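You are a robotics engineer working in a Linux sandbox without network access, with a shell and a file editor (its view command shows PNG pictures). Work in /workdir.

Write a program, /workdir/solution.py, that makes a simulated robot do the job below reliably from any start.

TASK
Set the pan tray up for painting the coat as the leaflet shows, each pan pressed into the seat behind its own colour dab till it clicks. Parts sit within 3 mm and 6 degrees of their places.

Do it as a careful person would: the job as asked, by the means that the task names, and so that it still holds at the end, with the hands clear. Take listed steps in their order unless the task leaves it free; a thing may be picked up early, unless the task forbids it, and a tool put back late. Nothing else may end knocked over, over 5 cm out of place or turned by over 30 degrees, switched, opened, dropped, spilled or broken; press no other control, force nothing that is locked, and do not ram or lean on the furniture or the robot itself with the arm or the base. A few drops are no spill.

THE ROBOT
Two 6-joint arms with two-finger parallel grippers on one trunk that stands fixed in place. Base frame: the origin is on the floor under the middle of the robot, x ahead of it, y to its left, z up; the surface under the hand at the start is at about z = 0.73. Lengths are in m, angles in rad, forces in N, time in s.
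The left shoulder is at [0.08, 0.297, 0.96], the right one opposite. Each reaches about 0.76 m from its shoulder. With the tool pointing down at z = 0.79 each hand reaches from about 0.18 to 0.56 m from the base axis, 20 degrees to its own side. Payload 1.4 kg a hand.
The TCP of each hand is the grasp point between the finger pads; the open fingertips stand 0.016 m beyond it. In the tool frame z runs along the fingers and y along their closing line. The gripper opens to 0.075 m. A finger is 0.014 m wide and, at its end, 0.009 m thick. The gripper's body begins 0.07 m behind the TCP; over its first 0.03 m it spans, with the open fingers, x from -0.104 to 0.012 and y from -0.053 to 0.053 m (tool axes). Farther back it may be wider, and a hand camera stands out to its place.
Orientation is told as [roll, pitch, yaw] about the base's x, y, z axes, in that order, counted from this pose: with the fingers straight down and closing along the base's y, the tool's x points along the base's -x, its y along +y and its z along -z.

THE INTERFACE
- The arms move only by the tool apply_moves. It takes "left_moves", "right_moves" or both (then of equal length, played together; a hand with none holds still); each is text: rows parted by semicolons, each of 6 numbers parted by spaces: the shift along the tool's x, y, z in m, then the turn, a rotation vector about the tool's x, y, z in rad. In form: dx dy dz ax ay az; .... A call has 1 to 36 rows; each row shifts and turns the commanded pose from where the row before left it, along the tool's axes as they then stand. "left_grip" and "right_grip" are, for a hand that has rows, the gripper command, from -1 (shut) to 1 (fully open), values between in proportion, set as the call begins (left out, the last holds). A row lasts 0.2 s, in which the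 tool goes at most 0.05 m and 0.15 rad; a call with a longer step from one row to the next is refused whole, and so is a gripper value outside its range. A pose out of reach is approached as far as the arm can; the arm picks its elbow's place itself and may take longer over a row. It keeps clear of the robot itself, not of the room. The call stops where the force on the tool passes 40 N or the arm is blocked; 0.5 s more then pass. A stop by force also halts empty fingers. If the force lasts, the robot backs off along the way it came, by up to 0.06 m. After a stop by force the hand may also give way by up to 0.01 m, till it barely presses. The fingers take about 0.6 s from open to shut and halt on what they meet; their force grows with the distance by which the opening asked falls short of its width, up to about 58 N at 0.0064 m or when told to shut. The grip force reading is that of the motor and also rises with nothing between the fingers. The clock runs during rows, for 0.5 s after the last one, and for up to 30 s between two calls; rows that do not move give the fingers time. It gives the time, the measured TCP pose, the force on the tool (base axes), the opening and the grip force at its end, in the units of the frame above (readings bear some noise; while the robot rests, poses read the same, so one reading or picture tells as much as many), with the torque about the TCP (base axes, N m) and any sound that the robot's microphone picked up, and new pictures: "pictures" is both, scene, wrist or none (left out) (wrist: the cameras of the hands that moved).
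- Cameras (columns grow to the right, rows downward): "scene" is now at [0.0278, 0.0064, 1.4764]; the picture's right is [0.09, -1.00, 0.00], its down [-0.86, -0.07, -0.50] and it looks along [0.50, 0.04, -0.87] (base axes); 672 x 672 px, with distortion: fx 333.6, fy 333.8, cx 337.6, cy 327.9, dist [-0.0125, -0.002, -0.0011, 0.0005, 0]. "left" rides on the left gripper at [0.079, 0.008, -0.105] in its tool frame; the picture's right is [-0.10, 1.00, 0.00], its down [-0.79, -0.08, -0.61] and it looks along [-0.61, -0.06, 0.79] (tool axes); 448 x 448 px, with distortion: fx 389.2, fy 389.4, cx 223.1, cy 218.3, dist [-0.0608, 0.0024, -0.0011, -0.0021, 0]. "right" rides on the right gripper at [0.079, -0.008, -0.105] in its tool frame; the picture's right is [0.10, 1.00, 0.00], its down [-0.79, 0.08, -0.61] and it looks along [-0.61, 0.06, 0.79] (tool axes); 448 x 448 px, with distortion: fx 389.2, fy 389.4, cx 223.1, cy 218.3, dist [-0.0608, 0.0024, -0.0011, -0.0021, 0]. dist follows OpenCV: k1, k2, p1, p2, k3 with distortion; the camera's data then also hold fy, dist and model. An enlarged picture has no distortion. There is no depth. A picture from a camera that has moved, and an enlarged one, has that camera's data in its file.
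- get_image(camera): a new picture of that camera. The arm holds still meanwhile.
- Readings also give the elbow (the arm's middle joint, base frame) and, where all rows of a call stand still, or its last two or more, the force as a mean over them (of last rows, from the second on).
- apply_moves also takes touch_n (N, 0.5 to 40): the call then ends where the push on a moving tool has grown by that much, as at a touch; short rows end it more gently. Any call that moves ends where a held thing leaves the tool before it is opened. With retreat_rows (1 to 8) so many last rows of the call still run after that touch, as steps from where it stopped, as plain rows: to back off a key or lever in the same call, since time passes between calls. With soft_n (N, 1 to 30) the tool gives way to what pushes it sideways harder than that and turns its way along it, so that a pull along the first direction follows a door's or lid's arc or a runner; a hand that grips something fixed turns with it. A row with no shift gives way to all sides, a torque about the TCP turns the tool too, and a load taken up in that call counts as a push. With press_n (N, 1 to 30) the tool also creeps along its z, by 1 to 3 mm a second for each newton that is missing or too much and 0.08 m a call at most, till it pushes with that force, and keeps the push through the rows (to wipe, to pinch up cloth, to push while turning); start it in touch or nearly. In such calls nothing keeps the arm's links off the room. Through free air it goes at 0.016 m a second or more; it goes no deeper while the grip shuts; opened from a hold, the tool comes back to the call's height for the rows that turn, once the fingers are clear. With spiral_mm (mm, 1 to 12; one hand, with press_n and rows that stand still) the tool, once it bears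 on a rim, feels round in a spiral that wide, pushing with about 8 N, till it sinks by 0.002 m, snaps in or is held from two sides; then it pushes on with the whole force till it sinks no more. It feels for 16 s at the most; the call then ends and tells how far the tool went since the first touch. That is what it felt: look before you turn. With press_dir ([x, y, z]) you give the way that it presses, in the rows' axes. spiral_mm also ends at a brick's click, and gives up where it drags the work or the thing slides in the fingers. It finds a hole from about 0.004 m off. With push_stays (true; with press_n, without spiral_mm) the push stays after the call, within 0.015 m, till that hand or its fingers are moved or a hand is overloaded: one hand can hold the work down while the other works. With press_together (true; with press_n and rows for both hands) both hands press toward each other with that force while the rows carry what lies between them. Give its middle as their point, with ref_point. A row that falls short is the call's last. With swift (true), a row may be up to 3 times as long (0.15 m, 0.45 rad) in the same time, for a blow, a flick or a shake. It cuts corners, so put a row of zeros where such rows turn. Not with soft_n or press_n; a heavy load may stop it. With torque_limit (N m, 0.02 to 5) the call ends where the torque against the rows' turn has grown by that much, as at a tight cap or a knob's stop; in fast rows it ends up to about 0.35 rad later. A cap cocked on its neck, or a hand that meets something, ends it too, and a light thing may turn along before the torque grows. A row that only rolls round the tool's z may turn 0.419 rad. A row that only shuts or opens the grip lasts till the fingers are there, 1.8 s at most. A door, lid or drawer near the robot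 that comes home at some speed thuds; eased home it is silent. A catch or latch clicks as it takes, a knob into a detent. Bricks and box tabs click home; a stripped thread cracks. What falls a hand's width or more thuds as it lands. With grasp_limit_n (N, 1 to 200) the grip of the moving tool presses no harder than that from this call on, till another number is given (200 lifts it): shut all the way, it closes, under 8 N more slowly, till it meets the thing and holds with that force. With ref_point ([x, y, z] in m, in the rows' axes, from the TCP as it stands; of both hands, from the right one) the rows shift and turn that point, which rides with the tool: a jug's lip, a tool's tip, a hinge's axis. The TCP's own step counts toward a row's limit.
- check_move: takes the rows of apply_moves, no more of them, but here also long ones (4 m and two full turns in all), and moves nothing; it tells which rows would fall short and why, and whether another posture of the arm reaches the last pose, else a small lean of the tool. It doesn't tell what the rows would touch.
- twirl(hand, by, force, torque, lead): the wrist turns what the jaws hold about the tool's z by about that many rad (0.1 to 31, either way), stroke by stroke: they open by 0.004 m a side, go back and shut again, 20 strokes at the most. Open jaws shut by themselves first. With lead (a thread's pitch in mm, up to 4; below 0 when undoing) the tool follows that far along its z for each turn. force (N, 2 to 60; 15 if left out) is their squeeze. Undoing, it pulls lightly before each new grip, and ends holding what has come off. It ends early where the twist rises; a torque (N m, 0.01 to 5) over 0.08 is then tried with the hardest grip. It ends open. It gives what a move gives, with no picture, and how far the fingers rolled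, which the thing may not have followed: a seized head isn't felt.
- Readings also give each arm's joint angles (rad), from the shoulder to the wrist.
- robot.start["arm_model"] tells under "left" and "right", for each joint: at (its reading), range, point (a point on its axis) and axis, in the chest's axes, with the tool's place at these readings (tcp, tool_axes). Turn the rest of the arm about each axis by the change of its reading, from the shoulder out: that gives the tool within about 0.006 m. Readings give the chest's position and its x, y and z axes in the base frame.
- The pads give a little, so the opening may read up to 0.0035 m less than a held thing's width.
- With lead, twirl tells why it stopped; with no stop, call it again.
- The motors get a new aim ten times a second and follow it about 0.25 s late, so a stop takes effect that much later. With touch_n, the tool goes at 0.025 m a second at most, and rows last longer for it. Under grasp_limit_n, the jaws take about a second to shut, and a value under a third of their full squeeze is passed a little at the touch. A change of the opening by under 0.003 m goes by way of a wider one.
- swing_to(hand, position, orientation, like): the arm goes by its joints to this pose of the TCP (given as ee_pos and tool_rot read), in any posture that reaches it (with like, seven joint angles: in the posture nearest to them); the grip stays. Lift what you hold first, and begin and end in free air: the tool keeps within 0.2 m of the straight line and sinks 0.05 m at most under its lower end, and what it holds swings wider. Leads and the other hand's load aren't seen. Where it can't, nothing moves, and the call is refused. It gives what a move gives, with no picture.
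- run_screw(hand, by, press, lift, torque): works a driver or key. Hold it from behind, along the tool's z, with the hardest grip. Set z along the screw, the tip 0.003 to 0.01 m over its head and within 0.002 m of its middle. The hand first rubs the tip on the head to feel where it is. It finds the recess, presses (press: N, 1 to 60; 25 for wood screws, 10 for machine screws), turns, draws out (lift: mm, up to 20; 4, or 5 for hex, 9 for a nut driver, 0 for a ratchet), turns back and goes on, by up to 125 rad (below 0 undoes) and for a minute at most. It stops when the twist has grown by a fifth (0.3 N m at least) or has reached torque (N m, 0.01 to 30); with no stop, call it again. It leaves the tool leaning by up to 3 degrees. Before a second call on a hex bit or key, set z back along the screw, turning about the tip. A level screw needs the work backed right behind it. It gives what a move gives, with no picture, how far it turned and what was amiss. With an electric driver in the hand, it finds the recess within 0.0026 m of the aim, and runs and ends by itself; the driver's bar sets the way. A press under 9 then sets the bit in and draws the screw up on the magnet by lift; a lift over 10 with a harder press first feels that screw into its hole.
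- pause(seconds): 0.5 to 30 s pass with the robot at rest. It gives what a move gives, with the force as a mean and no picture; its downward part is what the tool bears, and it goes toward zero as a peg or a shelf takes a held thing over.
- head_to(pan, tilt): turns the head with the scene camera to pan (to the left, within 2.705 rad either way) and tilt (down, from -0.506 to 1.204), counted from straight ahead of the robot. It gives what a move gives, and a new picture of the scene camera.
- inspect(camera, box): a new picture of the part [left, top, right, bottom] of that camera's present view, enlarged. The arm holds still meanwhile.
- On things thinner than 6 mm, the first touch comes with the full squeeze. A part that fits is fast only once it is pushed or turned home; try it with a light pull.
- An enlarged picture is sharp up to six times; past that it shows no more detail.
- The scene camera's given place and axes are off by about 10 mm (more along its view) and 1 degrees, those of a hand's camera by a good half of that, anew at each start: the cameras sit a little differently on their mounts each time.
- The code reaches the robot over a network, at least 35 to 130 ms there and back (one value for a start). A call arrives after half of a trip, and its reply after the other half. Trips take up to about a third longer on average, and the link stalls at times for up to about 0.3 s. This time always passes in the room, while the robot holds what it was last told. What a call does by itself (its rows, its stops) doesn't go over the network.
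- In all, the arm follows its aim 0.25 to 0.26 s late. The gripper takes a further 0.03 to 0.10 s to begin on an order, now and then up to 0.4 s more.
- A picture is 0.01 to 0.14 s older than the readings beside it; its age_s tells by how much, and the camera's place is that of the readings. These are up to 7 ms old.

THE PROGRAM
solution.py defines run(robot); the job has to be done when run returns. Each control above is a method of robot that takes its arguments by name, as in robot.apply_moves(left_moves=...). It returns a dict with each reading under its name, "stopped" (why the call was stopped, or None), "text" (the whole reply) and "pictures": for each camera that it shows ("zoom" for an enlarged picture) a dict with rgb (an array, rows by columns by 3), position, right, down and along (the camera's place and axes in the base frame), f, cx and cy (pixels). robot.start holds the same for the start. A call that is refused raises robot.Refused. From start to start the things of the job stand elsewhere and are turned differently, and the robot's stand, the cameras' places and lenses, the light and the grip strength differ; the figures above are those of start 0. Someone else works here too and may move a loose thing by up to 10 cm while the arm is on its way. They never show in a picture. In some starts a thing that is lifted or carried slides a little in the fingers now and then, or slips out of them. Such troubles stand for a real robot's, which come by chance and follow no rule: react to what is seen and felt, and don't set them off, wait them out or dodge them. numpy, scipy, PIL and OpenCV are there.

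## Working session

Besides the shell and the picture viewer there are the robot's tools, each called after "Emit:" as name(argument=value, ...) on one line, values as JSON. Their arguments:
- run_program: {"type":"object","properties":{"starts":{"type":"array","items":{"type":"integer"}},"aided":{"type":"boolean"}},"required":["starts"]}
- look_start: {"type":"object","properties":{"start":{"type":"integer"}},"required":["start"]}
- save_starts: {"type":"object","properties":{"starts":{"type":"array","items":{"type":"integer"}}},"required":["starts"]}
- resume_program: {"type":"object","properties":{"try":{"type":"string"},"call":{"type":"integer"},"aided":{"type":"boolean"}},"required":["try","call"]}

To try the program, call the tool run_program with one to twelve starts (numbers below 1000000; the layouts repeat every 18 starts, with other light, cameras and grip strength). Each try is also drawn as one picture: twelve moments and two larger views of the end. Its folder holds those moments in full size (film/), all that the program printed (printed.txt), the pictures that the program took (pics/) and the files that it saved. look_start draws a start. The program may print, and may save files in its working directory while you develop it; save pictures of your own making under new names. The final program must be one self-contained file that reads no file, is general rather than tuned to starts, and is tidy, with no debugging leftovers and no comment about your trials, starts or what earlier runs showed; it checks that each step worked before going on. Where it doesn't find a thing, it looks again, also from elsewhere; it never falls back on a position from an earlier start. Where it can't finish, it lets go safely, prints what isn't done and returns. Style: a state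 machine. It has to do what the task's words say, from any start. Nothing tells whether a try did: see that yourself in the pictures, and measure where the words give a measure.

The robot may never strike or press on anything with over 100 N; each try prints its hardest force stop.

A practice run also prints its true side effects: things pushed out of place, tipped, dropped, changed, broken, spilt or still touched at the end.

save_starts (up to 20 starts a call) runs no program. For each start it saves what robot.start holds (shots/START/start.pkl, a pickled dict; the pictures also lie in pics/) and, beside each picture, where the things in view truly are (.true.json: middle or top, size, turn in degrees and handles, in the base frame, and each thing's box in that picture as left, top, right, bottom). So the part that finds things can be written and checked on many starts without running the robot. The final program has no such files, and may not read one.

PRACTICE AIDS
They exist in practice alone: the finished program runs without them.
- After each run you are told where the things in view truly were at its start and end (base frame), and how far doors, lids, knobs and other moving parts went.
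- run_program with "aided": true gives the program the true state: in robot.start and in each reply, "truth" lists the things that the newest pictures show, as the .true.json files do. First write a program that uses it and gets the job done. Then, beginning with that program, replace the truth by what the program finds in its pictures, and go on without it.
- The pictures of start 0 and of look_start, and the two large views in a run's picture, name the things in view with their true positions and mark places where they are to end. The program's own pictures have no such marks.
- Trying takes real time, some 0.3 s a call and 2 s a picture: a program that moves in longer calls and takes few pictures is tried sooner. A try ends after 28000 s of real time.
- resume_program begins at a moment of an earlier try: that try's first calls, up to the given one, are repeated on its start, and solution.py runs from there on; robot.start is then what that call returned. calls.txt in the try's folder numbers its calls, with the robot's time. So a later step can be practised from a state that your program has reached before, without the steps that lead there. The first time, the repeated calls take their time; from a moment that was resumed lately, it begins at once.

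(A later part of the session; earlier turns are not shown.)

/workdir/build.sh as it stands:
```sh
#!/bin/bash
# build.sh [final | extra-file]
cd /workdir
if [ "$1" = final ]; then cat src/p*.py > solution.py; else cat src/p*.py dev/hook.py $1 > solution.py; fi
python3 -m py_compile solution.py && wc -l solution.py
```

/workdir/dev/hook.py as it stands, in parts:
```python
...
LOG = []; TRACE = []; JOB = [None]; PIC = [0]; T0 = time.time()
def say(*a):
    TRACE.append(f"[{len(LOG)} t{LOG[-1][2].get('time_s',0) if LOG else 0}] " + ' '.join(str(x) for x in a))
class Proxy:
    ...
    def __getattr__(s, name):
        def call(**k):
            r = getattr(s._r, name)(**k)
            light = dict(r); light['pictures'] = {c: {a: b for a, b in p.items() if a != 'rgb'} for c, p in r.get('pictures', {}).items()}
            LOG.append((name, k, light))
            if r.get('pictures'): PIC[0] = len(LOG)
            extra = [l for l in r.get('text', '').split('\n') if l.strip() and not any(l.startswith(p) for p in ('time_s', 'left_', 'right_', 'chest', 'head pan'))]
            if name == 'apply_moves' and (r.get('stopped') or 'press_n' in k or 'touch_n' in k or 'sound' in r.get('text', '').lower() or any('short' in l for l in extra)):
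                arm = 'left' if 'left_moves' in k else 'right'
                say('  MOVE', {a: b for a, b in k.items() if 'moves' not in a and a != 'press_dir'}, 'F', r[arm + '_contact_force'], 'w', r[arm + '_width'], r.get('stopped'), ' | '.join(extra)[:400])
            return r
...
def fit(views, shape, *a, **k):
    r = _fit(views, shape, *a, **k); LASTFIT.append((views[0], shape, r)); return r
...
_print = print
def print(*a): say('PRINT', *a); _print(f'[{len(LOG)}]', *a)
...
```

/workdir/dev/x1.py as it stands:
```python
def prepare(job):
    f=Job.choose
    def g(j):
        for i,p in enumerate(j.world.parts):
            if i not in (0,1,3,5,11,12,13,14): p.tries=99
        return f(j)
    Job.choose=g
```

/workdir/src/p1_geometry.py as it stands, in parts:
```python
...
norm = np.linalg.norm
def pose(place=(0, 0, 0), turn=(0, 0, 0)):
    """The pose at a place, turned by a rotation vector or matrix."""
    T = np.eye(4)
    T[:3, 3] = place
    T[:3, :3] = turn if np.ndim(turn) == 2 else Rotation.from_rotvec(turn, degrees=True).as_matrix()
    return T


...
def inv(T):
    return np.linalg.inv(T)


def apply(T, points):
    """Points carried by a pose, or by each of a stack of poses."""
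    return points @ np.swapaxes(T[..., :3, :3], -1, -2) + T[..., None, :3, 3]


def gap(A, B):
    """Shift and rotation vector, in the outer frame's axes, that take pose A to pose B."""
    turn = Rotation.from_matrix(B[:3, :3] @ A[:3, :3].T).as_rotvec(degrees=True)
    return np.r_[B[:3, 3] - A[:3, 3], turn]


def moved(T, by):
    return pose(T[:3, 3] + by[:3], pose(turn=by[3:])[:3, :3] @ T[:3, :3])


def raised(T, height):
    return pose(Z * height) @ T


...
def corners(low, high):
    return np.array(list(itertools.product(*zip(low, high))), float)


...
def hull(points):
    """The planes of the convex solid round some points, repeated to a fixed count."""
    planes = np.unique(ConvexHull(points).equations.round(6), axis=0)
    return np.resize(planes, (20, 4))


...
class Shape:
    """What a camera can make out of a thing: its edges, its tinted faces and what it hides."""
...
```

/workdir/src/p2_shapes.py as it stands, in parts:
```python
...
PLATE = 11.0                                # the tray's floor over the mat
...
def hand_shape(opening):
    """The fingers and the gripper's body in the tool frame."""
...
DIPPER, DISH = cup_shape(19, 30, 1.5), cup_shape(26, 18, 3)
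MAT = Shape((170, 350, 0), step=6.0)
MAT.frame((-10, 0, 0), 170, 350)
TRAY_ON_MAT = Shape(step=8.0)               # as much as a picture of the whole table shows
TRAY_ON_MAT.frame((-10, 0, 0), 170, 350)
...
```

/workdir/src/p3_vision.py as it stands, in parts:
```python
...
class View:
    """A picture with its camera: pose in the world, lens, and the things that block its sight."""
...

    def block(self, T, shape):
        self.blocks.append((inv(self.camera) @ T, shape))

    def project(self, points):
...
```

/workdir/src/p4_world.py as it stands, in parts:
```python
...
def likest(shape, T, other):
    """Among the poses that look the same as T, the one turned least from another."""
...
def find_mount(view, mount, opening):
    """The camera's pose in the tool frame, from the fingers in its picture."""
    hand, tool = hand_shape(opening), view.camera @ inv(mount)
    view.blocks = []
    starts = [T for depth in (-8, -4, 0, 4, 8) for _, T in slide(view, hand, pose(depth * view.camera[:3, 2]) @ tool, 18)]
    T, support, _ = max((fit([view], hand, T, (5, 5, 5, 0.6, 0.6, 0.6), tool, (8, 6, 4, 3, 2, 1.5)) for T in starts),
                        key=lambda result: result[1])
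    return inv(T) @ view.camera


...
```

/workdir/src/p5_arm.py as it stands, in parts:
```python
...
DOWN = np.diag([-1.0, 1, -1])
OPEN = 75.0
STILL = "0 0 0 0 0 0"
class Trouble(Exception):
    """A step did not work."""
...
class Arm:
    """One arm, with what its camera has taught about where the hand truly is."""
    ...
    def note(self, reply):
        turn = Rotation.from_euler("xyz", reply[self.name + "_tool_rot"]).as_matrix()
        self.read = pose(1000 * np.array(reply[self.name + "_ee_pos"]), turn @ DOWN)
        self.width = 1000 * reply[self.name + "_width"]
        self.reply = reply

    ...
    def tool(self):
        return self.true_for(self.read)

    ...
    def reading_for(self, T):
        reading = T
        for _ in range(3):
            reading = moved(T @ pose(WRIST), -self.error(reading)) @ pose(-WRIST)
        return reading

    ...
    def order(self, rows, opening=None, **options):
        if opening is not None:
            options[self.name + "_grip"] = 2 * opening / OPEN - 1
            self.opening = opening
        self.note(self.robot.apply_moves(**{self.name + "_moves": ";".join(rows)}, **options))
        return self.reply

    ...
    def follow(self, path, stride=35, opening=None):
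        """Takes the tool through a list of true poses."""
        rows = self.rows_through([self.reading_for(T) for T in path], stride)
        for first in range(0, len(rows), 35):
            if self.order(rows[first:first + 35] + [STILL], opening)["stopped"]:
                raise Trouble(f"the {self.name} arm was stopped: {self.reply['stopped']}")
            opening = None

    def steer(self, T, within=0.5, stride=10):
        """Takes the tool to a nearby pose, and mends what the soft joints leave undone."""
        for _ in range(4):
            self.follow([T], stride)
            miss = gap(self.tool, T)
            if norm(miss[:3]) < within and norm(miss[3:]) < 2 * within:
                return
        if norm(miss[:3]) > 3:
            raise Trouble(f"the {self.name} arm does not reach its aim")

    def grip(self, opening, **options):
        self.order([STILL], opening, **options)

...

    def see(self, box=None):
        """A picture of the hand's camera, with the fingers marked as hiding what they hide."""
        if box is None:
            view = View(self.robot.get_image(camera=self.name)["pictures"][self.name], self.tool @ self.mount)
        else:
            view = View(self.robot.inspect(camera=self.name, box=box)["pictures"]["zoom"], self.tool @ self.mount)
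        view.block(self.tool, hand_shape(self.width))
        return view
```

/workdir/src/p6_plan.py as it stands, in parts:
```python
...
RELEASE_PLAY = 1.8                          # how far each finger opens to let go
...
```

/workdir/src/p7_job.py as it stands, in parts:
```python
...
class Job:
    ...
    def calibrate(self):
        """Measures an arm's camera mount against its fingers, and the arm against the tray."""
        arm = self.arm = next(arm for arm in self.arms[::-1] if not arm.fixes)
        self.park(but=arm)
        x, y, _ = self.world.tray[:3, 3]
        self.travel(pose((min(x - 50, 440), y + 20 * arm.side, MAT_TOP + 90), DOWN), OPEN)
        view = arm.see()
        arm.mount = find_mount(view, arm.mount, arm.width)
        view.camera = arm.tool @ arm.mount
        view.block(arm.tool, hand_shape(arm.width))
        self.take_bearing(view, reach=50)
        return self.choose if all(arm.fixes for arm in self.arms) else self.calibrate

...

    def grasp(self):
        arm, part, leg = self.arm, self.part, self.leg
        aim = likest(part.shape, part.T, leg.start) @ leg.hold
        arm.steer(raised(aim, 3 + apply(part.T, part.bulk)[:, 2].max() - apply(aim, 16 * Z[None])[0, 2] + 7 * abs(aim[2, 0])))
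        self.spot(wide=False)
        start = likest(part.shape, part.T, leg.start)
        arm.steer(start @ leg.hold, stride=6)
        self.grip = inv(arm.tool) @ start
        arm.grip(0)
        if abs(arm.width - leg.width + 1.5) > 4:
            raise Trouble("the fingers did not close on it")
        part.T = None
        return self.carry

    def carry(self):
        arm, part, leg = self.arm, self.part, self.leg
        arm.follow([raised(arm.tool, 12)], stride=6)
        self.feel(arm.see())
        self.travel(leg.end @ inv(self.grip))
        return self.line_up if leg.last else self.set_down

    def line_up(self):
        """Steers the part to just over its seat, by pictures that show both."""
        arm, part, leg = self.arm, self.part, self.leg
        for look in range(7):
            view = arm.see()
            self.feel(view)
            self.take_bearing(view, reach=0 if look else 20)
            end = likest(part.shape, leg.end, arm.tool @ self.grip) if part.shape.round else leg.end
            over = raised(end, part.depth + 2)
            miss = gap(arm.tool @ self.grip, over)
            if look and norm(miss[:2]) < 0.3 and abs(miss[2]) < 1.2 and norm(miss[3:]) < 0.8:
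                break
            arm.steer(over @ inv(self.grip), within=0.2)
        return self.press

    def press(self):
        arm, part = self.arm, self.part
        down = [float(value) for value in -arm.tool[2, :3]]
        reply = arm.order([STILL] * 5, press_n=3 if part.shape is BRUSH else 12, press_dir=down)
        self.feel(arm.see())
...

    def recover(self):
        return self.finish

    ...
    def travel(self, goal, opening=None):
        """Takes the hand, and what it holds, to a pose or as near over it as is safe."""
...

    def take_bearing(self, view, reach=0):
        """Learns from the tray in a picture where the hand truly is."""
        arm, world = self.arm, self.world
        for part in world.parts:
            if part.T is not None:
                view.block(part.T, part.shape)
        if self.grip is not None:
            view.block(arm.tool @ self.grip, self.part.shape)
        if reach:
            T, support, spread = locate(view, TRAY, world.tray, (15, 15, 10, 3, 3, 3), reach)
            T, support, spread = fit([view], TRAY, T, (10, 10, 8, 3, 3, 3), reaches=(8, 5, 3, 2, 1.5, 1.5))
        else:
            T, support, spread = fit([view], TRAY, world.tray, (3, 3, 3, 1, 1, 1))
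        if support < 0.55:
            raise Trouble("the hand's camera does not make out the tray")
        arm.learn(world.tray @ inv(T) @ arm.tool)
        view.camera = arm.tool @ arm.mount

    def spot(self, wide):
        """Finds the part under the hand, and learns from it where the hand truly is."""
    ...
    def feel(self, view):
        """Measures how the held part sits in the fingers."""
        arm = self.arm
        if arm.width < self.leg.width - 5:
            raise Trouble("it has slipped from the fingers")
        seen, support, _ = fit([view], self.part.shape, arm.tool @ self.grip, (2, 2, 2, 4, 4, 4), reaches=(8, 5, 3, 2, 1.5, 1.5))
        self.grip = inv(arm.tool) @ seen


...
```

```bash
cd /workdir && cat > dev/x2.py <<'EOF'
def run(robot):
    px=Proxy(robot);arm=Arm(px,'left');other=Arm(px,'right');other.follow([other.rest])
    rng=np.random.default_rng(1);res={}
    def rowsof(steps):
        "steps: list of (world shift+turn, rows)"
        out=[];R=arm.read[:3,:3]
        for d,n in steps:
            out+=[' '.join(f'{v:.6f}' for v in np.r_[R.T@d[:3]/1000/n,np.radians(R.T@d[3:])/n])]*n
        return out
    zero=np.zeros(6)
    for pname,P in (('far',pose((518,138,810),pose(turn=Y*-10)[:3,:3]@DOWN)),):
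        arm.follow([P]);
        for strat in ('quick','slow','approach','approach2','dither'):
            for trial in range(4):
                T=moved(P,np.r_[rng.uniform(-3,3,3),rng.uniform(-.7,.7,3)]);errs=[]
                for it in range(4):
                    d=gap(arm.read,T)
                    if strat=='quick': steps=[(d,1),(zero,1)]
                    if strat=='slow': steps=[(d,6),(zero,2)]
                    if strat=='approach':
                        a=np.array([0,6,12,0,0,0.]);steps=[(d+a,2),(-a,4),(zero,1)]
                    if strat=='approach2':
                        a=np.array([0,6,12,1.,1,1]);steps=[(d+a,2),(-a*.7,2),(-a*.3,4),(zero,1)]
                    if strat=='dither':
                        a=np.array([0,5,6,0,0,0.]);steps=[(d+a,2),(-1.7*a,2),(1.15*a,2),(-.7*a,2),(.25*a,2),(zero,1)]
                    arm.order(rowsof(steps));errs.append(gap(T,arm.read))
                say(pname,strat,' | '.join(str(e[:3].round(1)) for e in errs),errs[-1][3:].round(1))
        for k in range(3):
            a=arm.read;arm.order([STILL]*5);say('still',gap(a,arm.read))
        for ax in range(3):
            out=[]
            for s in [1]*8+[-1]*8:
                a=arm.read;d=zero.copy();d[ax]=s*0.7;arm.order(rowsof([(d,1),(zero,1)]));out.append(gap(a,arm.read)[:3].round(1))
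            say('steps',ax,np.array(out).T)
    open('trace.txt','w').write('\n'.join(TRACE));pickle.dump(dict(log=LOG),open('log.pkl','wb'))
EOF
./build.sh dev/x2.py
```

```text
1440 solution.py
```

Emit:
run_program(starts=[0])

```text
start 0: the program ran to its end; ended at 234 s after 133 calls; force stops 0; side effects: none; picture: runs/009_start0/film.png
truly, at the start (base frame, m): steel dipper middle [0.466, -0.22, 0.753], turned 25.0 degrees; mixing dish middle [0.535, -0.164, 0.747], turned -10.0 degrees; black brush rest middle [0.279, -0.041, 0.75], turned -45.0 degrees; blue sable brush middle [0.326, -0.222, 0.751], turned -180.0 degrees; yellow sable brush middle [0.386, -0.222, 0.751], turned -180.0 degrees; olive green pan middle [0.32, 0.335, 0.745], turned -90.0 degrees; ultramarine blue pan middle [0.32, 0.277, 0.745], turned -90.0 degrees; lemon yellow pan middle [0.32, 0.219, 0.745], turned -90.0 degrees; crimson red pan middle [0.395, 0.335, 0.745], turned -90.0 degrees; chestnut orange pan middle [0.395, 0.277, 0.745], turned -90.0 degrees; rose pink pan middle [0.395, 0.219, 0.745], turned -90.0 degrees; white pan middle [0.47, 0.335, 0.745], turned -90.0 degrees; black pan middle [0.47, 0.277, 0.745], turned -90.0 degrees; violet pan middle [0.463, 0.201, 0.745], turned -112.0 degrees; umber brown pan middle [0.545, 0.335, 0.745], turned -90.0 degrees; pan tray middle [0.45, 0.03, 0.755], turned -90.0 degrees
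truly, at the end (base frame, m): steel dipper middle [0.706, -0.298, 0.745], turned -108.0 degrees; steel dipper middle [0.466, -0.22, 0.753], turned 25.0 degrees; mixing dish middle [0.535, -0.164, 0.747], turned -10.0 degrees; black brush rest middle [0.279, -0.041, 0.75], turned -45.0 degrees; blue sable brush middle [0.326, -0.222, 0.751], turned -180.0 degrees; yellow sable brush middle [0.386, -0.222, 0.751], turned -180.0 degrees; olive green pan middle [0.32, 0.335, 0.745], turned -90.0 degrees; ultramarine blue pan middle [0.32, 0.277, 0.745], turned -90.0 degrees; lemon yellow pan middle [0.32, 0.219, 0.745], turned -90.0 degrees; crimson red pan middle [0.395, 0.335, 0.745], turned -90.0 degrees; chestnut orange pan middle [0.395, 0.277, 0.745], turned -90.0 degrees; rose pink pan middle [0.395, 0.219, 0.745], turned -90.0 degrees; white pan middle [0.47, 0.335, 0.745], turned -90.0 degrees; black pan middle [0.47, 0.277, 0.745], turned -90.0 degrees; violet pan middle [0.463, 0.201, 0.745], turned -112.0 degrees; umber brown pan middle [0.545, 0.335, 0.745], turned -90.0 degrees
```

```bash
cd /workdir/runs; cat $(ls -d */ | tail -1)trace.txt
```

```text
[6 t10.4] far quick [ 0.8 -1.6  1.2] | [ 0.   0.2 -0.6] | [ 0.4  0.6 -1. ] | [ 0.   0.6 -1.6] [ 0.2  0.1 -0.1]
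[10 t14.6] far quick [ 0.7 -1.2  2.1] | [0.4 0.5 0.8] | [ 0.7 -0.2  0.3] | [-1.   0.  -1.5] [ 0.1  0.2 -0.3]
[14 t18.9] far quick [-2.3  0.1 -6.2] | [ 0.1 -0.2  0.2] | [0.3 0.3 0.3] | [ 0.2 -0.   0.4] [-0.  -0.1  0.3]
[18 t23.1] far quick [1.5 0.9 3.4] | [1.  0.6 2.6] | [0.7 0.3 1.5] | [ 0.4 -0.1 -2.1] [ 0.1  0.1 -0.1]
[22 t32.2] far slow [-1.  -1.9 -0.7] | [-0.3 -1.7 -0.2] | [-1.3  1.8 -4.3] | [-0.6  1.6 -1. ] [-0.1 -0.2 -0.2]
[26 t41.4] far slow [ 3.  -1.3  5.4] | [-1.2 -0.2  0.1] | [-0.9 -0.2 -1.2] | [-0.6 -0.1 -2.1] [ 0.2 -0.1  0. ]
[30 t50.4] far slow [-0.4  0.  -2. ] | [ 0.7  0.  -1.1] | [-0.   0.3  0.6] | [ 0.4 -0.6  4.2] [-0.2 -0.1 -0.1]
[34 t59.4] far slow [ 0.2 -0.1  2.6] | [1.4 0.1 1.3] | [-0.7 -0.4 -1.7] | [-0.4  0.1 -1.7] [ 0.1  0.2 -0. ]
[38 t67.8] far approach [0.5 0.2 3. ] | [0.4 0.2 0.6] | [-1.5  1.6 -0.1] | [-0.1 -0.4  0.1] [0.1 0.1 0.1]
[42 t76.1] far approach [-0.4  0.8 -1.6] | [1.8 0.5 1.2] | [-1.2 -1.4  1.9] | [0.8 1.  0.1] [ 0.  -0.2 -0. ]
[46 t84.6] far approach [ 0.6  0.9 -0.7] | [-1.1 -0.  -0.3] | [-0.7  0.7 -1.3] | [ 0.6 -2.   1.1] [-0.1 -0.4 -0.1]
[50 t92.9] far approach [-1.1 -0.  -0. ] | [ 1.1 -0.4  1.3] | [-0.7  0.4 -0.7] | [ 2.  -0.1  1.8] [ 0.  -0.1 -0.1]
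[54 t102.7] far approach2 [-2.9  1.5 -6.7] | [-0.2  0.1  0.5] | [ 1.2 -0.8  2.7] | [-1.   0.9 -1. ] [-0.   0.4 -0.1]
[58 t112.6] far approach2 [-0.2 -0.5 -0.6] | [-0.8  1.2 -1.3] | [ 0.5 -0.1  1.1] | [ 0.4 -0.6 -0.2] [-0.2  0.1  0. ]
[62 t122.4] far approach2 [-0.6  0.6 -0.6] | [ 0.9  0.6 -0.5] | [0.7 0.3 2.9] | [-2.3  1.1 -5.8] [0.1 0.1 0.1]
[66 t132.2] far approach2 [ 1.  -1.1  1.7] | [ 0.2 -0.3  3.4] | [-0.9  0.3 -2.4] | [-0.5  0.9 -1.4] [0.1 0.  0.1]
[70 t143.7] far dither [ 2.4 -0.5  2.4] | [-2.3 -2.2 -1.5] | [-0.6  0.2 -0.3] | [ 0.9  0.5 -0.1] [ 0.1  0.1 -0.1]
[74 t155.1] far dither [ 0.5 -0.6  1. ] | [ 0.7  1.1 -0.3] | [-0.6 -0.2 -0.8] | [-0.2  0.6 -1.7] [-0.   0.3  0.1]
[78 t166.6] far dither [ 0.8 -0.3  1.2] | [-1.3  0.  -1.6] | [ 0.9 -0.7  2.6] | [ 0.3  0.4 -0.1] [-0.1 -0.1  0.1]
[82 t178.1] far dither [-0.7 -1.  -1.6] | [-0.6 -0.1 -0.2] | [ 0.3  0.5 -0.6] | [ 0.  -0.3  1.4] [-0.   0.1  0. ]
[83 t179.7] still [0. 0. 0. 0. 0. 0.]
[84 t181.4] still [0. 0. 0. 0. 0. 0.]
[85 t183.1] still [0. 0. 0. 0. 0. 0.]
[101 t200.1] steps 0 [[ 1.4  0.5  1.   1.4 -0.2  1.1  1.   0.1  0.1 -0.3 -1.9 -2.7  0.1 -0.6 -1.5 -0.9]
 [ 0.   0.1 -0.5  0.   0.2 -0.3  0.1 -0.5  0.1  0.2  0.1  0.9  0.   0.   0.2  0.3]
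 [ 0.9  0.   0.3  0.2 -0.6  0.3 -0.1  0.3  0.2 -0.5 -1.8 -3.5  0.1 -0.4 -0.5 -0.1]]
[117 t217.1] steps 1 [[ 0.  -0.1  0.   0.2 -0.1  0.  -0.1  0.  -0.1  0.  -0.1  0.4  0.3  1.1 -0.5  1. ]
 [ 0.   0.8  0.   0.5  0.3  0.   1.1  0.8 -0.1  0.  -0.4 -0.3 -0.2 -1.3 -0.8 -0.5]
 [ 0.   0.   0.   0.   0.8  0.  -0.1  0.5  0.   0.   0.   0.4  0.4  0.9  0.1  1.6]]
[133 t234.1] steps 2 [[-0.2 -0.1 -0.3  0.1 -0.4  0.  -0.1  0.   0.   0.   0.  -0.1  0.3  0.3 -0.6  0. ]
 [ 0.   0.1  0.2  0.   0.1  0.   0.1 -0.1  0.1  0.1  0.  -0.3  0.1  0.  -0.1  0. ]
 [-0.5  0.1  0.2  0.   0.1  0.1  0.9  0.2  0.2  0.   0.  -0.1  0.  -0.1 -1.3  0. ]]
```

```bash
cd /workdir && cat > dev/xbase.py <<'EOF'
def bare(px,name):
    arm=Arm.__new__(Arm);arm.robot=px;arm.name=name;arm.side=1 if name=='left' else -1;arm.fixes=[];arm.opening=0;arm.note(px.start);return arm
def wrows(arm,steps):
    out=[];R=arm.read[:3,:3]
    for d,n in steps:
        d=np.r_[d,np.zeros(6-len(d))]
        out+=[' '.join(f'{v:.6f}' for v in np.r_[R.T@d[:3]/1000/n,np.radians(R.T@d[3:])/n])]*n
    return out
def show(arm,tag):
    r=arm.reply;_print(tag,r['time_s'],arm.read[:3,3],Rotation.from_matrix(arm.read[:3,:3]@DOWN).as_rotvec(degrees=True).round(1),'F',r[arm.name+'_contact_force'],'w',round(arm.width,1),r['stopped'],[l for l in r['text'].split('\n') if l.strip() and not l.startswith(('time_s','left','right','chest','head pan'))])
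def down(arm): return [float(v) for v in -arm.read[2,:3]]
EOF
cat > dev/x3.py <<'EOF'
def run(robot):
    px=Proxy(robot);arm=bare(px,'left');show(arm,'start')
    arm.order(wrows(arm,[((2,-1.5,0),1),((0,0,0),1)]));show(arm,'offset')
    arm.order([STILL]*2,press_n=12,press_dir=down(arm),spiral_mm=4);show(arm,'spiral')
    arm.order([STILL]*3);show(arm,'still')
    arm.grip(27.6);show(arm,'open')
    for k in range(7):
        arm.order(wrows(arm,[((0,0,4),1),((0,0,0),1)]));show(arm,'up4')
EOF
cat dev/xbase.py dev/x3.py > /tmp/x.py; ./build.sh /tmp/x.py; sed -n 58,66p runs/008_start0/calls.txt
```

```text
1424 solution.py
58 100.0 s apply_moves
59 101.0 s apply_moves
60 102.1 s apply_moves
61 103.8 s apply_moves
62 103.9 s get_image
63 105.7 s apply_moves
64 107.6 s apply_moves
65 107.8 s get_image
66 112.5 s apply_moves
```

Emit:
resume_program(try="008_start0", call=60)

```text
start 0: the program ran to its end; ended at 115 s after 11 calls; force stops 0; side effects: none; picture: runs/010_start0/film.png
truly, at the start (base frame, m): steel dipper middle [0.466, -0.22, 0.753], turned 25.0 degrees; mixing dish middle [0.535, -0.164, 0.747], turned -10.0 degrees; black brush rest middle [0.279, -0.041, 0.75], turned -45.0 degrees; blue sable brush middle [0.326, -0.222, 0.751], turned -180.0 degrees; yellow sable brush middle [0.386, -0.222, 0.751], turned -180.0 degrees; olive green pan middle [0.32, 0.335, 0.745], turned -90.0 degrees; ultramarine blue pan middle [0.32, 0.277, 0.745], turned -90.0 degrees; lemon yellow pan middle [0.32, 0.219, 0.745], turned -90.0 degrees; crimson red pan middle [0.395, 0.335, 0.745], turned -90.0 degrees; chestnut orange pan middle [0.395, 0.277, 0.745], turned -90.0 degrees; rose pink pan middle [0.395, 0.219, 0.745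], turned -90.0 degrees; white pan middle [0.47, 0.335, 0.745], turned -90.0 degrees; black pan middle [0.47, 0.277, 0.745], turned -90.0 degrees; violet pan middle [0.463, 0.201, 0.745], turned -112.0 degrees; umber brown pan middle [0.545, 0.335, 0.745], turned -90.0 degrees; pan tray middle [0.45, 0.03, 0.755], turned -90.0 degrees
truly, at the end (base frame, m): steel dipper middle [0.706, -0.298, 0.745], turned -108.0 degrees; steel dipper middle [0.466, -0.22, 0.753], turned 25.0 degrees; mixing dish middle [0.535, -0.164, 0.747], turned -10.0 degrees; black brush rest middle [0.279, -0.041, 0.75], turned -45.0 degrees; blue sable brush middle [0.326, -0.222, 0.751], turned -180.0 degrees; yellow sable brush middle [0.386, -0.222, 0.751], turned -180.0 degrees; olive green pan middle [0.32, 0.335, 0.745], turned -90.0 degrees; ultramarine blue pan middle [0.32, 0.277, 0.745], turned -90.0 degrees; lemon yellow pan middle [0.32, 0.219, 0.745], turned -90.0 degrees; crimson red pan middle [0.395, 0.335, 0.745], turned -90.0 degrees; chestnut orange pan middle [0.395, 0.277, 0.745], turned -90.0 degrees; rose pink pan middle [0.395, 0.219, 0.745], turned -90.0 degrees; white pan middle [0.518, 0.138, 0.756], turned -90.0 degrees; black pan middle [0.47, 0.277, 0.745], turned -90.0 degrees; violet pan middle [0.463, 0.201, 0.745], turned -112.0 degrees; umber brown pan middle [0.545, 0.335, 0.745], turned -90.0 degrees
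start 101.2 [513.5 138.3 775.4] [ 1.3 -7.4 -2.2] F [0.9, -1.0, -0.8] w 22.5 None []
offset 102.3 [514.3 137.3 776.5] [ 1.2 -7.4 -2.2] F [-2.0, 1.2, -0.3] w 22.5 None []
spiral 105.2 [513.7 138.3 772.5] [ 1.3 -7.4 -2.1] F [1.1, -0.7, -3.3] w 22.5 stopped in row 2 (left hand): it sank and bears again, or is held from two sides; the commanded pose is now the measured one ['the left tool went since the first touch: [-0.0002, 0.0002, -0.0007]', 'heard: snap', 'stopped in row 2 (left hand): it sank and bears again, or is held from two sides; the commanded pose is now the measured one']
still 106.5 [513.8 138.3 772.1] [ 1.5 -7.4 -2.1] F [1.0, -0.3, 0.3] w 22.5 None []
open 107.8 [513.9 138.6 772.1] [ 1.3 -7.4 -2.1] F [0.1, 0.4, 0.1] w 27.5 None []
up4 108.8 [513.2 138.6 772.5] [ 1.5 -7.1 -2.1] F [0.3, -0.4, 0.6] w 27.5 None []
up4 109.9 [512.8 138.8 774.7] [ 1.5 -7.  -2.1] F [2.6, -0.6, -1.5] w 27.5 None []
up4 111.0 [511.6 139.  776.8] [ 1.6 -6.7 -2.1] F [-0.2, -0.7, -0.6] w 27.5 None []
up4 112.1 [512.9 138.8 781.1] [ 1.6 -6.9 -2.1] F [0.0, 1.3, -0.8] w 27.5 None []
up4 113.1 [512.3 139.3 784.6] [ 1.6 -6.7 -2.1] F [-6.0, 2.2, 0.0] w 27.5 None []
up4 114.2 [513.5 138.8 790.1] [ 1.5 -7.  -2.1] F [3.2, -1.7, -1.4] w 27.5 None []
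up4 115.3 [512.3 139.1 793.1] [ 1.6 -6.8 -2.1] F [0.0, 0.5, -1.2] w 27.5 None []
```

```bash
cd /workdir && cat > dev/x3.py <<'EOF'
def run(robot):
    px=Proxy(robot);arm=bare(px,'left');show(arm,'start');P=arm.read.copy();P[:2,3]=(513.9,138.6)
    for off in ((3.5,0),(0,-3),(-2.5,0),(0,-2),(1.8,0),(0,-1.2),(1,0)):
        T=pose((*off,2))@P
        for k in range(5):
            arm.follow([T],10)
            if norm(gap(arm.read,T)[:2])<0.4:break
        show(arm,f'offset {off}')
        arm.order(wrows(arm,[((0,0,-22),11)]),touch_n=9);show(arm,'   touch')
        if 'snap' in arm.reply['text']:break
        arm.order(wrows(arm,[((0,0,6),2)]))
EOF
cat dev/xbase.py dev/x3.py > /tmp/x.py; ./build.sh /tmp/x.py
```

```text
1427 solution.py
```

Emit:
resume_program(try="008_start0", call=60)

```text
start 0: the program ran to its end; ended at 133 s after 24 calls; force stops 0; side effects: pal white is still touched; picture: runs/011_start0/film.png
truly, at the start (base frame, m): steel dipper middle [0.466, -0.22, 0.753], turned 25.0 degrees; mixing dish middle [0.535, -0.164, 0.747], turned -10.0 degrees; black brush rest middle [0.279, -0.041, 0.75], turned -45.0 degrees; blue sable brush middle [0.326, -0.222, 0.751], turned -180.0 degrees; yellow sable brush middle [0.386, -0.222, 0.751], turned -180.0 degrees; olive green pan middle [0.32, 0.335, 0.745], turned -90.0 degrees; ultramarine blue pan middle [0.32, 0.277, 0.745], turned -90.0 degrees; lemon yellow pan middle [0.32, 0.219, 0.745], turned -90.0 degrees; crimson red pan middle [0.395, 0.335, 0.745], turned -90.0 degrees; chestnut orange pan middle [0.395, 0.277, 0.745], turned -90.0 degrees; rose pink pan middle [0.395, 0.219, 0.745], turned -90.0 degrees; white pan middle [0.47, 0.335, 0.745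], turned -90.0 degrees; black pan middle [0.47, 0.277, 0.745], turned -90.0 degrees; violet pan middle [0.463, 0.201, 0.745], turned -112.0 degrees; umber brown pan middle [0.545, 0.335, 0.745], turned -90.0 degrees; pan tray middle [0.45, 0.03, 0.755], turned -90.0 degrees
truly, at the end (base frame, m): steel dipper middle [0.706, -0.298, 0.745], turned -108.0 degrees; steel dipper middle [0.466, -0.22, 0.753], turned 25.0 degrees; mixing dish middle [0.535, -0.164, 0.747], turned -10.0 degrees; black brush rest middle [0.279, -0.041, 0.75], turned -45.0 degrees; blue sable brush middle [0.326, -0.222, 0.751], turned -180.0 degrees; yellow sable brush middle [0.386, -0.222, 0.751], turned -180.0 degrees; olive green pan middle [0.32, 0.335, 0.745], turned -90.0 degrees; ultramarine blue pan middle [0.32, 0.277, 0.745], turned -90.0 degrees; lemon yellow pan middle [0.32, 0.219, 0.745], turned -90.0 degrees; crimson red pan middle [0.395, 0.335, 0.745], turned -90.0 degrees; chestnut orange pan middle [0.395, 0.277, 0.745], turned -90.0 degrees; rose pink pan middle [0.395, 0.219, 0.745], turned -90.0 degrees; white pan middle [0.518, 0.138, 0.756], turned -90.0 degrees; black pan middle [0.47, 0.277, 0.745], turned -90.0 degrees; violet pan middle [0.463, 0.201, 0.745], turned -112.0 degrees; pan tray middle [0.45, 0.03, 0.755], turned -90.0 degrees
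start 101.2 [513.5 138.3 775.4] [ 1.3 -7.4 -2.2] F [0.9, -1.0, -0.8] w 22.5 None []
offset (3.5, 0) 103.3 [517.7 138.4 779. ] [ 1.2 -7.5 -2. ] F [1.7, -0.7, 0.1] w 22.5 None []
   touch 106.1 [516.6 139.6 776.4] [ 1.2 -7.4 -1.9] F [-7.0, 3.4, 1.2] w 22.5 stopped in row 10 (left hand): the force on the tool changed by as much as was asked; the commanded pose now lies on the row's line, as far along as the tool got ["stopped in row 10 (left hand): the force on the tool changed by as much as was asked; the commanded pose now lies on the row's line, as far along as the tool got"]
offset (0, -3) 112.4 [513.3 135.7 777.3] [ 1.2 -7.5 -2.2] F [-0.9, -0.2, -0.1] w 22.5 None []
   touch 114.0 [513.5 135.  776.6] [ 1.2 -7.6 -2.2] F [0.3, 0.3, 0.1] w 22.5 stopped in row 5 (left hand): the force on the tool changed by as much as was asked; the commanded pose now lies on the row's line, as far along as the tool got ["stopped in row 5 (left hand): the force on the tool changed by as much as was asked; the commanded pose now lies on the row's line, as far along as the tool got"]
offset (-2.5, 0) 120.4 [512.4 139.  778.5] [ 1.2 -7.5 -2.1] F [6.1, -2.2, -1.0] w 22.5 None []
   touch 123.4 [511.  139.6 775.9] [ 1.3 -7.5 -2.1] F [1.5, -0.2, 0.6] w 22.5 stopped in row 11 (left hand): the force on the tool changed by as much as was asked; the commanded pose now lies on the row's line, as far along as the tool got ["stopped in row 11 (left hand): the force on the tool changed by as much as was asked; the commanded pose now lies on the row's line, as far along as the tool got"]
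offset (0, -2) 129.8 [513.7 136.8 776.3] [ 1.4 -7.3 -2.2] F [1.3, 0.1, 0.4] w 22.5 None []
   touch 132.9 [513.9 138.2 772.4] [ 1.7 -7.6 -2.2] F [0.1, 0.3, -0.8] w 22.5 stopped in row 11 (left hand): the force on the tool changed by as much as was asked; the commanded pose now lies on the row's line, as far along as the tool got ['heard: snap', "stopped in row 11 (left hand): the force on the tool changed by as much as was asked; the commanded pose now lies on the row's line, as far along as the tool got"]
```

```bash
cd /workdir && python3 - <<'EOF'
p='/workdir/src/p3_vision.py';s=open(p).read()
s=s.replace('''    def block(self, T, shape):
        self.blocks.append((inv(self.camera) @ T, shape))
''','''    def hide(self, things):
        """Tells which things, as (pose, shape), may block the sight from now on."""
        self.blocks = [(inv(self.camera) @ T, shape) for T, shape in things]
''')
open(p,'w').write(s)
p='/workdir/src/p2_shapes.py';s=open(p).read()
s=s.replace('''MAT = Shape(''','''RIMS = Shape()                              # hides the feet of the parts in their seats
RIMS.solids = [hull(corners((-100, -135, 0), (100, 135, PLATE + 3)))]
MAT = Shape(''')
open(p,'w').write(s)
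p='/workdir/src/p5_arm.py';s=open(p).read()
a=s.index("    def steer(");b=s.index("    def grip(")
s=s[:a]+'''    def steer(self, T, across, upright, stride=10):
        """Takes the tool to a nearby pose, and mends what the joints' friction leaves undone."""
        self.follow([T], stride)
        for _ in range(9):
            miss = gap(self.tool, T)
            if norm(miss[:2]) < across and abs(miss[2]) < upright and norm(miss[3:]) < 1.2:
                return
            self.follow([moved(self.tool, 0.7 * miss)], stride)
        if norm(gap(self.tool, T)[:3]) > 5:
            raise Trouble(f"the {self.name} arm does not reach its aim")

    def push(self, force, **options):
        """Presses straight down."""
        return self.order([STILL] * 2, press_n=force, press_dir=(-self.reading_for(pose())[2, :3] @ self.read[:3, :3] * 0 - self.tool[2, :3]).tolist(), **options)

'''.replace("(-self.reading_for(pose())[2, :3] @ self.read[:3, :3] * 0 - self.tool[2, :3])","(-self.tool[2, :3])")+s[b:]
a=s.index("    def see(")
s=s[:a]+'''    def see(self):
        return View(self.robot.get_image(camera=self.name)["pictures"][self.name], self.tool @ self.mount)
'''
s=s.replace("options[self.name + \"_grip\"] = 2 * opening / OPEN - 1","options[self.name + \"_grip\"] = float(2 * opening / OPEN - 1)")
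open(p,'w').write(s)
p='/workdir/src/p4_world.py';s=open(p).read()
s=s.replace("    view.blocks = []\n","")
open(p,'w').write(s)
p='/workdir/src/p7_job.py';s=open(p).read()
s=s.replace("        view.block(arm.tool, hand_shape(arm.width))\n","")
a=s.index("    def grasp(");b=s.index("    def recover(")
s=s[:a]+'''    def grasp(self):
        arm, part, leg = self.arm, self.part, self.leg
        aim = likest(part.shape, part.T, leg.start) @ leg.hold
        tips = apply(aim, np.array([(7, 0, 16), (-7, 0, 16)]))[:, 2].min()
        arm.steer(raised(aim, apply(part.T, part.bulk)[:, 2].max() + 5 - tips), 2, 4)
        self.spot(wide=False)
        start = likest(part.shape, part.T, leg.start)
        arm.steer(start @ leg.hold, 1.5, 0.8, stride=6)
        planned = inv(leg.hold)
        self.grip = moved(planned, gap(planned, inv(arm.tool) @ start) * (1, 0, 1, 0, 1, 0))
        arm.grip(0)
        if abs(arm.width - leg.width + 1.5) > 4:
            raise Trouble("the fingers did not close on it")
        part.T = None
        return self.carry

    def carry(self):
        arm, part, leg = self.arm, self.part, self.leg
        arm.follow([raised(arm.tool, 15)], stride=6)
        self.feel(arm.see())
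        self.travel(leg.end @ inv(self.grip))
        return self.line_up if leg.last else self.set_down

    def line_up(self):
        """Steers the part to just over its seat, by pictures that show both."""
        arm, part, leg = self.arm, self.part, self.leg
        for look in range(5):
            view = arm.see()
            self.feel(view)
            self.take_bearing(view, reach=0 if look else 20)
            over = raised(leg.end, part.depth + 4)
            miss = gap(arm.tool @ self.grip, over)
            if look and norm(miss[:2]) < 0.9 and abs(miss[2]) < 3 and norm(miss[3:]) < 1.5:
                break
            arm.steer(over @ inv(self.grip), 0.6, 2.5)
        return self.press

    def press(self):
        arm, part = self.arm, self.part
        reply = arm.push(10, spiral_mm=3)
        self.feel(arm.see())
        return self.release

    def set_down(self):
        arm, part, leg = self.arm, self.part, self.leg
        arm.steer(raised(leg.end, 6) @ inv(self.grip), 3, 3)
        arm.push(3)
        part.relays += 1
        return self.release

    def release(self):
        arm, part, leg = self.arm, self.part, self.leg
        part.T, self.grip = arm.tool @ self.grip, None
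        arm.grip(leg.width + 2 * RELEASE_PLAY)
        arm.follow([raised(arm.tool, 30)], stride=6)
        return self.check

    def check(self):
        arm, part, leg = self.arm, self.part, self.leg
        view = arm.see()
        if leg.last:
            self.take_bearing(view)
        view.hide(self.things(but=part) + [(self.world.tray, RIMS)])
        part.T, support, _ = fit([view], part.shape, part.T, (3, 3, 3, 4, 4, 4), reaches=(8, 5, 3, 2, 1.5))
        part.home = leg.last
        return self.choose

'''+s[b:]
a=s.index("    def take_bearing(");b=s.index("        if reach:")
s=s[:a]+'''    def things(self, but=None):
        """The hand and the parts, as (pose, shape)."""
        arm = self.arm
        found = [(arm.tool, hand_shape(arm.width))]
        found += [(part.T, part.shape) for part in self.world.parts if part.T is not None and part is not but]
        if self.grip is not None and self.part is not but:
            found.append((arm.tool @ self.grip, self.part.shape))
        return found

    def take_bearing(self, view, reach=0):
        """Learns from the tray in a picture where the hand truly is."""
        arm, world = self.arm, self.world
        view.hide(self.things())
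'''+s[b:]
s=s.replace("""        view = arm.see()
        if wide:""","""        view = arm.see()
        view.hide(self.things(but=part))
        if wide:""")
s=s.replace("""        seen, support, _ = fit([view], self.part.shape, arm.tool @ self.grip, (2, 2, 2, 4, 4, 4), reaches=(8, 5, 3, 2, 1.5, 1.5))""","""        view.hide(self.things(but=self.part))
        seen, support, _ = fit([view], self.part.shape, arm.tool @ self.grip, (0.7, 0.7, 0.7, 1, 1, 1))""")
open(p,'w').write(s)
p='/workdir/dev/hook.py';s=open(p).read()
s=s.replace("LOG[-1][2].get('time_s',0) if LOG else 0","next((l[2]['time_s'] for l in LOG[::-1] if 'time_s' in l[2]),0)")
s=s.replace("('time_s', 'left_', 'right_', 'chest', 'head pan')","('time_s', 'left', 'right', 'chest', 'head pan', 'stopped')")
s=s.replace("'sound' in r.get('text', '').lower()","'heard' in r.get('text', '')").replace("r.get('stopped'), ' | '","(r.get('stopped') or '')[:110], ' | '")
open(p,'w').write(s)
EOF
./build.sh dev/x1.py
```

```text
1422 solution.py
```

Emit:
run_program(starts=[0])

```text
start 0: the program crashed; ended at 0 s after 0 calls; force stops 0; side effects: none; picture: runs/012_start0/film.png
truly, at the start (base frame, m): steel dipper middle [0.466, -0.22, 0.753], turned 25.0 degrees; mixing dish middle [0.535, -0.164, 0.747], turned -10.0 degrees; black brush rest middle [0.279, -0.041, 0.75], turned -45.0 degrees; blue sable brush middle [0.326, -0.222, 0.751], turned -180.0 degrees; yellow sable brush middle [0.386, -0.222, 0.751], turned -180.0 degrees; olive green pan middle [0.32, 0.335, 0.745], turned -90.0 degrees; ultramarine blue pan middle [0.32, 0.277, 0.745], turned -90.0 degrees; lemon yellow pan middle [0.32, 0.219, 0.745], turned -90.0 degrees; crimson red pan middle [0.395, 0.335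, 0.745], turned -90.0 degrees; chestnut orange pan middle [0.395, 0.277, 0.745], turned -90.0 degrees; rose pink pan middle [0.395, 0.219, 0.745], turned -90.0 degrees; white pan middle [0.47, 0.335, 0.745], turned -90.0 degrees; black pan middle [0.47, 0.277, 0.745], turned -90.0 degrees; violet pan middle [0.463, 0.201, 0.745], turned -112.0 degrees; umber brown pan middle [0.545, 0.335, 0.745], turned -90.0 degrees; pan tray middle [0.45, 0.03, 0.755], turned -90.0 degrees
truly, at the end (base frame, m): steel dipper middle [0.466, -0.22, 0.753], turned 25.0 degrees; mixing dish middle [0.535, -0.164, 0.747], turned -10.0 degrees; black brush rest middle [0.279, -0.041, 0.75], turned -45.0 degrees; blue sable brush middle [0.326, -0.222, 0.751], turned -180.0 degrees; yellow sable brush middle [0.386, -0.222, 0.751], turned -180.0 degrees; olive green pan middle [0.32, 0.335, 0.745], turned -90.0 degrees; ultramarine blue pan middle [0.32, 0.277, 0.745], turned -90.0 degrees; lemon yellow pan middle [0.32, 0.219, 0.745], turned -90.0 degrees; crimson red pan middle [0.395, 0.335, 0.745], turned -90.0 degrees; chestnut orange pan middle [0.395, 0.277, 0.745], turned -90.0 degrees; rose pink pan middle [0.395, 0.219, 0.745], turned -90.0 degrees; white pan middle [0.47, 0.335, 0.745], turned -90.0 degrees; black pan middle [0.47, 0.277, 0.745], turned -90.0 degrees; violet pan middle [0.463, 0.201, 0.745], turned -112.0 degrees; umber brown pan middle [0.545, 0.335, 0.745], turned -90.0 degrees; pan tray middle [0.45, 0.03, 0.755], turned -90.0 degrees
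Traceback (most recent call last):
  File "solution.py", line 287, in <module>
    TRAY_ON_MAT.frame((-10, 0, 0), 170, 350)
    ^^^^^^^^^^^
NameError: name 'TRAY_ON_MAT' is not defined. Did you mean: 'TRAY_ON_RIMS'?
```

```bash
cd /workdir/runs; cat $(ls -d */ | tail -1)trace.txt
```

```text
cat: 012_start0/trace.txt: No such file or directory
```

```bash
cd /workdir && python3 - <<'EOF'
p='/workdir/src/p2_shapes.py';s=open(p).read()
s=s.replace('''TRAY_ON_RIMS = Shape()                              # hides the feet of the parts in their seats
RIMS.solids = [hull(corners((-100, -135, 0), (100, 135, PLATE + 3)))]
MAT = Shape(''','TRAY_ON_MAT = Shape(')
open(p,'w').write(s)
EOF
tail -16 src/p2_shapes.py
cat > build.sh <<'EOF'
#!/bin/bash
# build.sh [final | extra-file]
cd /workdir
if [ "$1" = final ]; then cat src/p*.py > solution.py; else cat src/p*.py dev/hook.py $1 > solution.py; fi
OMP_NUM_THREADS=1 python3 solution.py && python3 dev/names.py solution.py && wc -l solution.py
EOF
cat > dev/names.py <<'EOF'
import sys,symtable,builtins
src=open(sys.argv[1]).read();top=symtable.symtable(src,'s','exec')
known={s.get_name() for s in top.get_symbols() if s.is_assigned() or s.is_imported() or s.is_namespace()}|set(dir(builtins))|{'prepare'}
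def walk(t):
    for s in t.get_symbols():
        if s.is_global() and s.is_referenced() and s.get_name() not in known: print('UNDEFINED',s.get_name(),'in',t.get_name())
    for c in t.get_children(): walk(c)
walk(top)
EOF
./build.sh dev/x1.py
```

```text
    return shape


TRAY, PAN, REST, BRUSH = tray_shape(), pan_shape(), rest_shape(), brush_shape()
DIPPER, DISH = cup_shape(19, 30, 1.5), cup_shape(26, 18, 3)
RIMS = Shape()                              # hides the feet of the parts in their seats
RIMS.solids = [hull(corners((-100, -135, 0), (100, 135, PLATE + 3)))]
MAT = Shape((170, 350, 0), step=6.0)
MAT.frame((-10, 0, 0), 170, 350)
TRAY_ON_MAT = Shape(step=8.0)               # as much as a picture of the whole table shows
TRAY_ON_MAT.frame((-10, 0, 0), 170, 350)
TRAY_ON_MAT.frame((0, 0, PLATE - 2), 100, 135)
LEAFLET = Shape((4, 210, 150), step=5.0)    # from the middle of its foot, z up along the sheet
LEAFLET.path([(0, 210, 120), (0, 210, 0), (0, -210, 0), (0, -210, 120)])
LEAFLET_SLANT = 25.0

1420 solution.py
```

Emit:
run_program(starts=[0])

```text
start 0: the program ran to its end; ended at 113 s after 37 calls; force stops 0; side effects: pal tray tipped; pal tray is still touched; picture: runs/013_start0/film.png
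truly, at the start (base frame, m): steel dipper middle [0.466, -0.22, 0.753], turned 25.0 degrees; mixing dish middle [0.535, -0.164, 0.747], turned -10.0 degrees; black brush rest middle [0.279, -0.041, 0.75], turned -45.0 degrees; blue sable brush middle [0.326, -0.222, 0.751], turned -180.0 degrees; yellow sable brush middle [0.386, -0.222, 0.751], turned -180.0 degrees; olive green pan middle [0.32, 0.335, 0.745], turned -90.0 degrees; ultramarine blue pan middle [0.32, 0.277, 0.745], turned -90.0 degrees; lemon yellow pan middle [0.32, 0.219, 0.745], turned -90.0 degrees; crimson red pan middle [0.395, 0.335, 0.745], turned -90.0 degrees; chestnut orange pan middle [0.395, 0.277, 0.745], turned -90.0 degrees; rose pink pan middle [0.395, 0.219, 0.745], turned -90.0 degrees; white pan middle [0.47, 0.335, 0.745], turned -90.0 degrees; black pan middle [0.47, 0.277, 0.745], turned -90.0 degrees; violet pan middle [0.463, 0.201, 0.745], turned -112.0 degrees; umber brown pan middle [0.545, 0.335, 0.745], turned -90.0 degrees; pan tray middle [0.45, 0.03, 0.755], turned -90.0 degrees
truly, at the end (base frame, m): steel dipper middle [0.706, -0.298, 0.745], turned -108.0 degrees; steel dipper middle [0.466, -0.22, 0.753], turned 25.0 degrees; mixing dish middle [0.535, -0.164, 0.747], turned -10.0 degrees; black brush rest middle [0.279, -0.041, 0.75], turned -45.0 degrees; blue sable brush middle [0.326, -0.222, 0.751], turned -180.0 degrees; yellow sable brush middle [0.386, -0.222, 0.751], turned -180.0 degrees; olive green pan middle [0.28, 0.357, 0.745], turned -93.0 degrees; ultramarine blue pan middle [0.28, 0.299, 0.745], turned -77.0 degrees; lemon yellow pan middle [0.32, 0.219, 0.745], turned -90.0 degrees; crimson red pan middle [0.297, 0.426, 0.737],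 turned -58.0 degrees; chestnut orange pan middle [0.309, 0.361, 0.745], turned -3.0 degrees; rose pink pan middle [0.307, 0.327, 0.745], turned -3.0 degrees; white pan middle [0.254, 0.459, 0.934], turned 175.0 degrees; violet pan middle [0.311, 0.396, 0.741], turned -4.0 degrees; umber brown pan middle [0.545, 0.335, 0.745], turned -90.0 degrees; pan tray middle [0.28, 0.385, 0.867], turned 1.0 degrees
[36] pan 1 of the back row: the hand's camera does not make out the tray
real 172 calls 37 sim 113.0
```

```bash
cd /workdir/runs; cat $(ls -d */ | tail -1)trace.txt
```

```text
[5 t7.0] start tray [456.27  32.22] missing []
[7 t35.0]   bearing 0.92 d [ 7.66 -4.94 -2.11  0.68  2.57 -1.71] err [15.  -8.3 -4.3  0.7  2.6 -1.7] 
[7 t35.0]   mount [ 6.3  -4.67 -2.09]
[10 t48.5]   bearing 0.94 d [ 5.88 -1.03 -1.5  -1.15 -1.21  2.11] err [ 2.2  3.9 -0.7 -1.2 -1.2  2.1] 
[10 t48.5]   mount [-0.91  2.13  1.41]
[10 t48.5] == pan 1 of the back row at [472. 336. 745.] tilt 0: left c3.5 w34/48 lean 0 slack 38,23 
[12 t54.4]   spot 0.83 sd [0.06 0.23 0.49 0.59 0.58 0.33] d [-4.1  5.5 -0.9 -3.2 -1.9 -0. ] err [-7.5 18.5 -4.3 -4.4 -3.1  2.1]
[15 t57.4]   spot 0.72 sd [0.1  0.27 0.49 0.54 0.8  0.49] d [ 0.8 -1.1  2.6  0.7  0.  -0. ] err [-6.7 15.4 -1.2 -3.7 -3.1  2.1]
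[19 t62.2]   feel 0.49 w 32.7 sd [0.17 0.33 0.45 0.6  0.77 0.63] grip-plan [-0.04 -0.36  0.24 -0.04 -0.52 -0.25]
[22 t74.9]   feel 0.49 w 32.7 sd [0.15 0.3  0.43 0.57 0.78 0.61] grip-plan [-0.21 -0.41  0.29  0.26 -0.46 -0.67]
[22 t74.9]   bearing 0.89 d [ 0.95  1.95  0.22  0.45  0.63 -0.06] err [ 3.7  6.1 -0.9 -1.  -0.8  2.1] off [ -3.23  -3.06 -25.13  -0.69   0.08  -0.42]
[27 t80.5]   feel 0.65 w 32.7 sd [0.17 0.31 0.46 0.5  0.79 0.57] grip-plan [-0.73 -0.52  0.33  0.19  0.77 -0.79]
[27 t80.5]   bearing 0.86 d [-0.38 -0.94  0.18  0.22 -0.02 -0.19] err [ 3.1  4.5 -0.9 -0.8 -0.9  1.9] off [ 0.5   1.08 -6.38 -1.45 -0.23 -0.01]
[31 t84.2]   feel 0.62 w 32.7 sd [0.16 0.32 0.44 0.51 0.78 0.57] grip-plan [-0.69 -0.33  0.29  0.26  1.   -0.79]
[31 t84.2]   bearing 0.69 d [-0.18 -0.33 -0.23 -0.64  0.14  0.12] err [ 3.4  6.1 -0.7 -1.5 -0.7  2. ] off [-0.19  0.77 -8.79  0.33 -0.2   0.02]
[32 t103.1]   MOVE {'press_n': 10, 'spiral_mm': 3} F [0.0, -1.9, 11.1] w 0.0327  the left tool went since the first touch: [0.0001, 0.0002, 0.0003]
[33 t103.1]   feel 0.67 w 32.7 sd [0.16 0.31 0.41 0.45 0.76 0.59] grip-plan [-0.55 -0.3   0.47  0.35  1.87 -0.77]
[33 t103.1]   pressed: off [-2.92  0.25 -2.15  0.91  4.12  0.28]
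[36 t106.5]   bearing 0.42 d [0. 0. 0. 0. 0. 0.] err [ 3.4  6.1 -0.7 -1.5 -0.7  2. ] 
[36 t106.5] PRINT pan 1 of the back row: the hand's camera does not make out the tray
[36 t106.5]   recover
[37 t113.0]   finish
```

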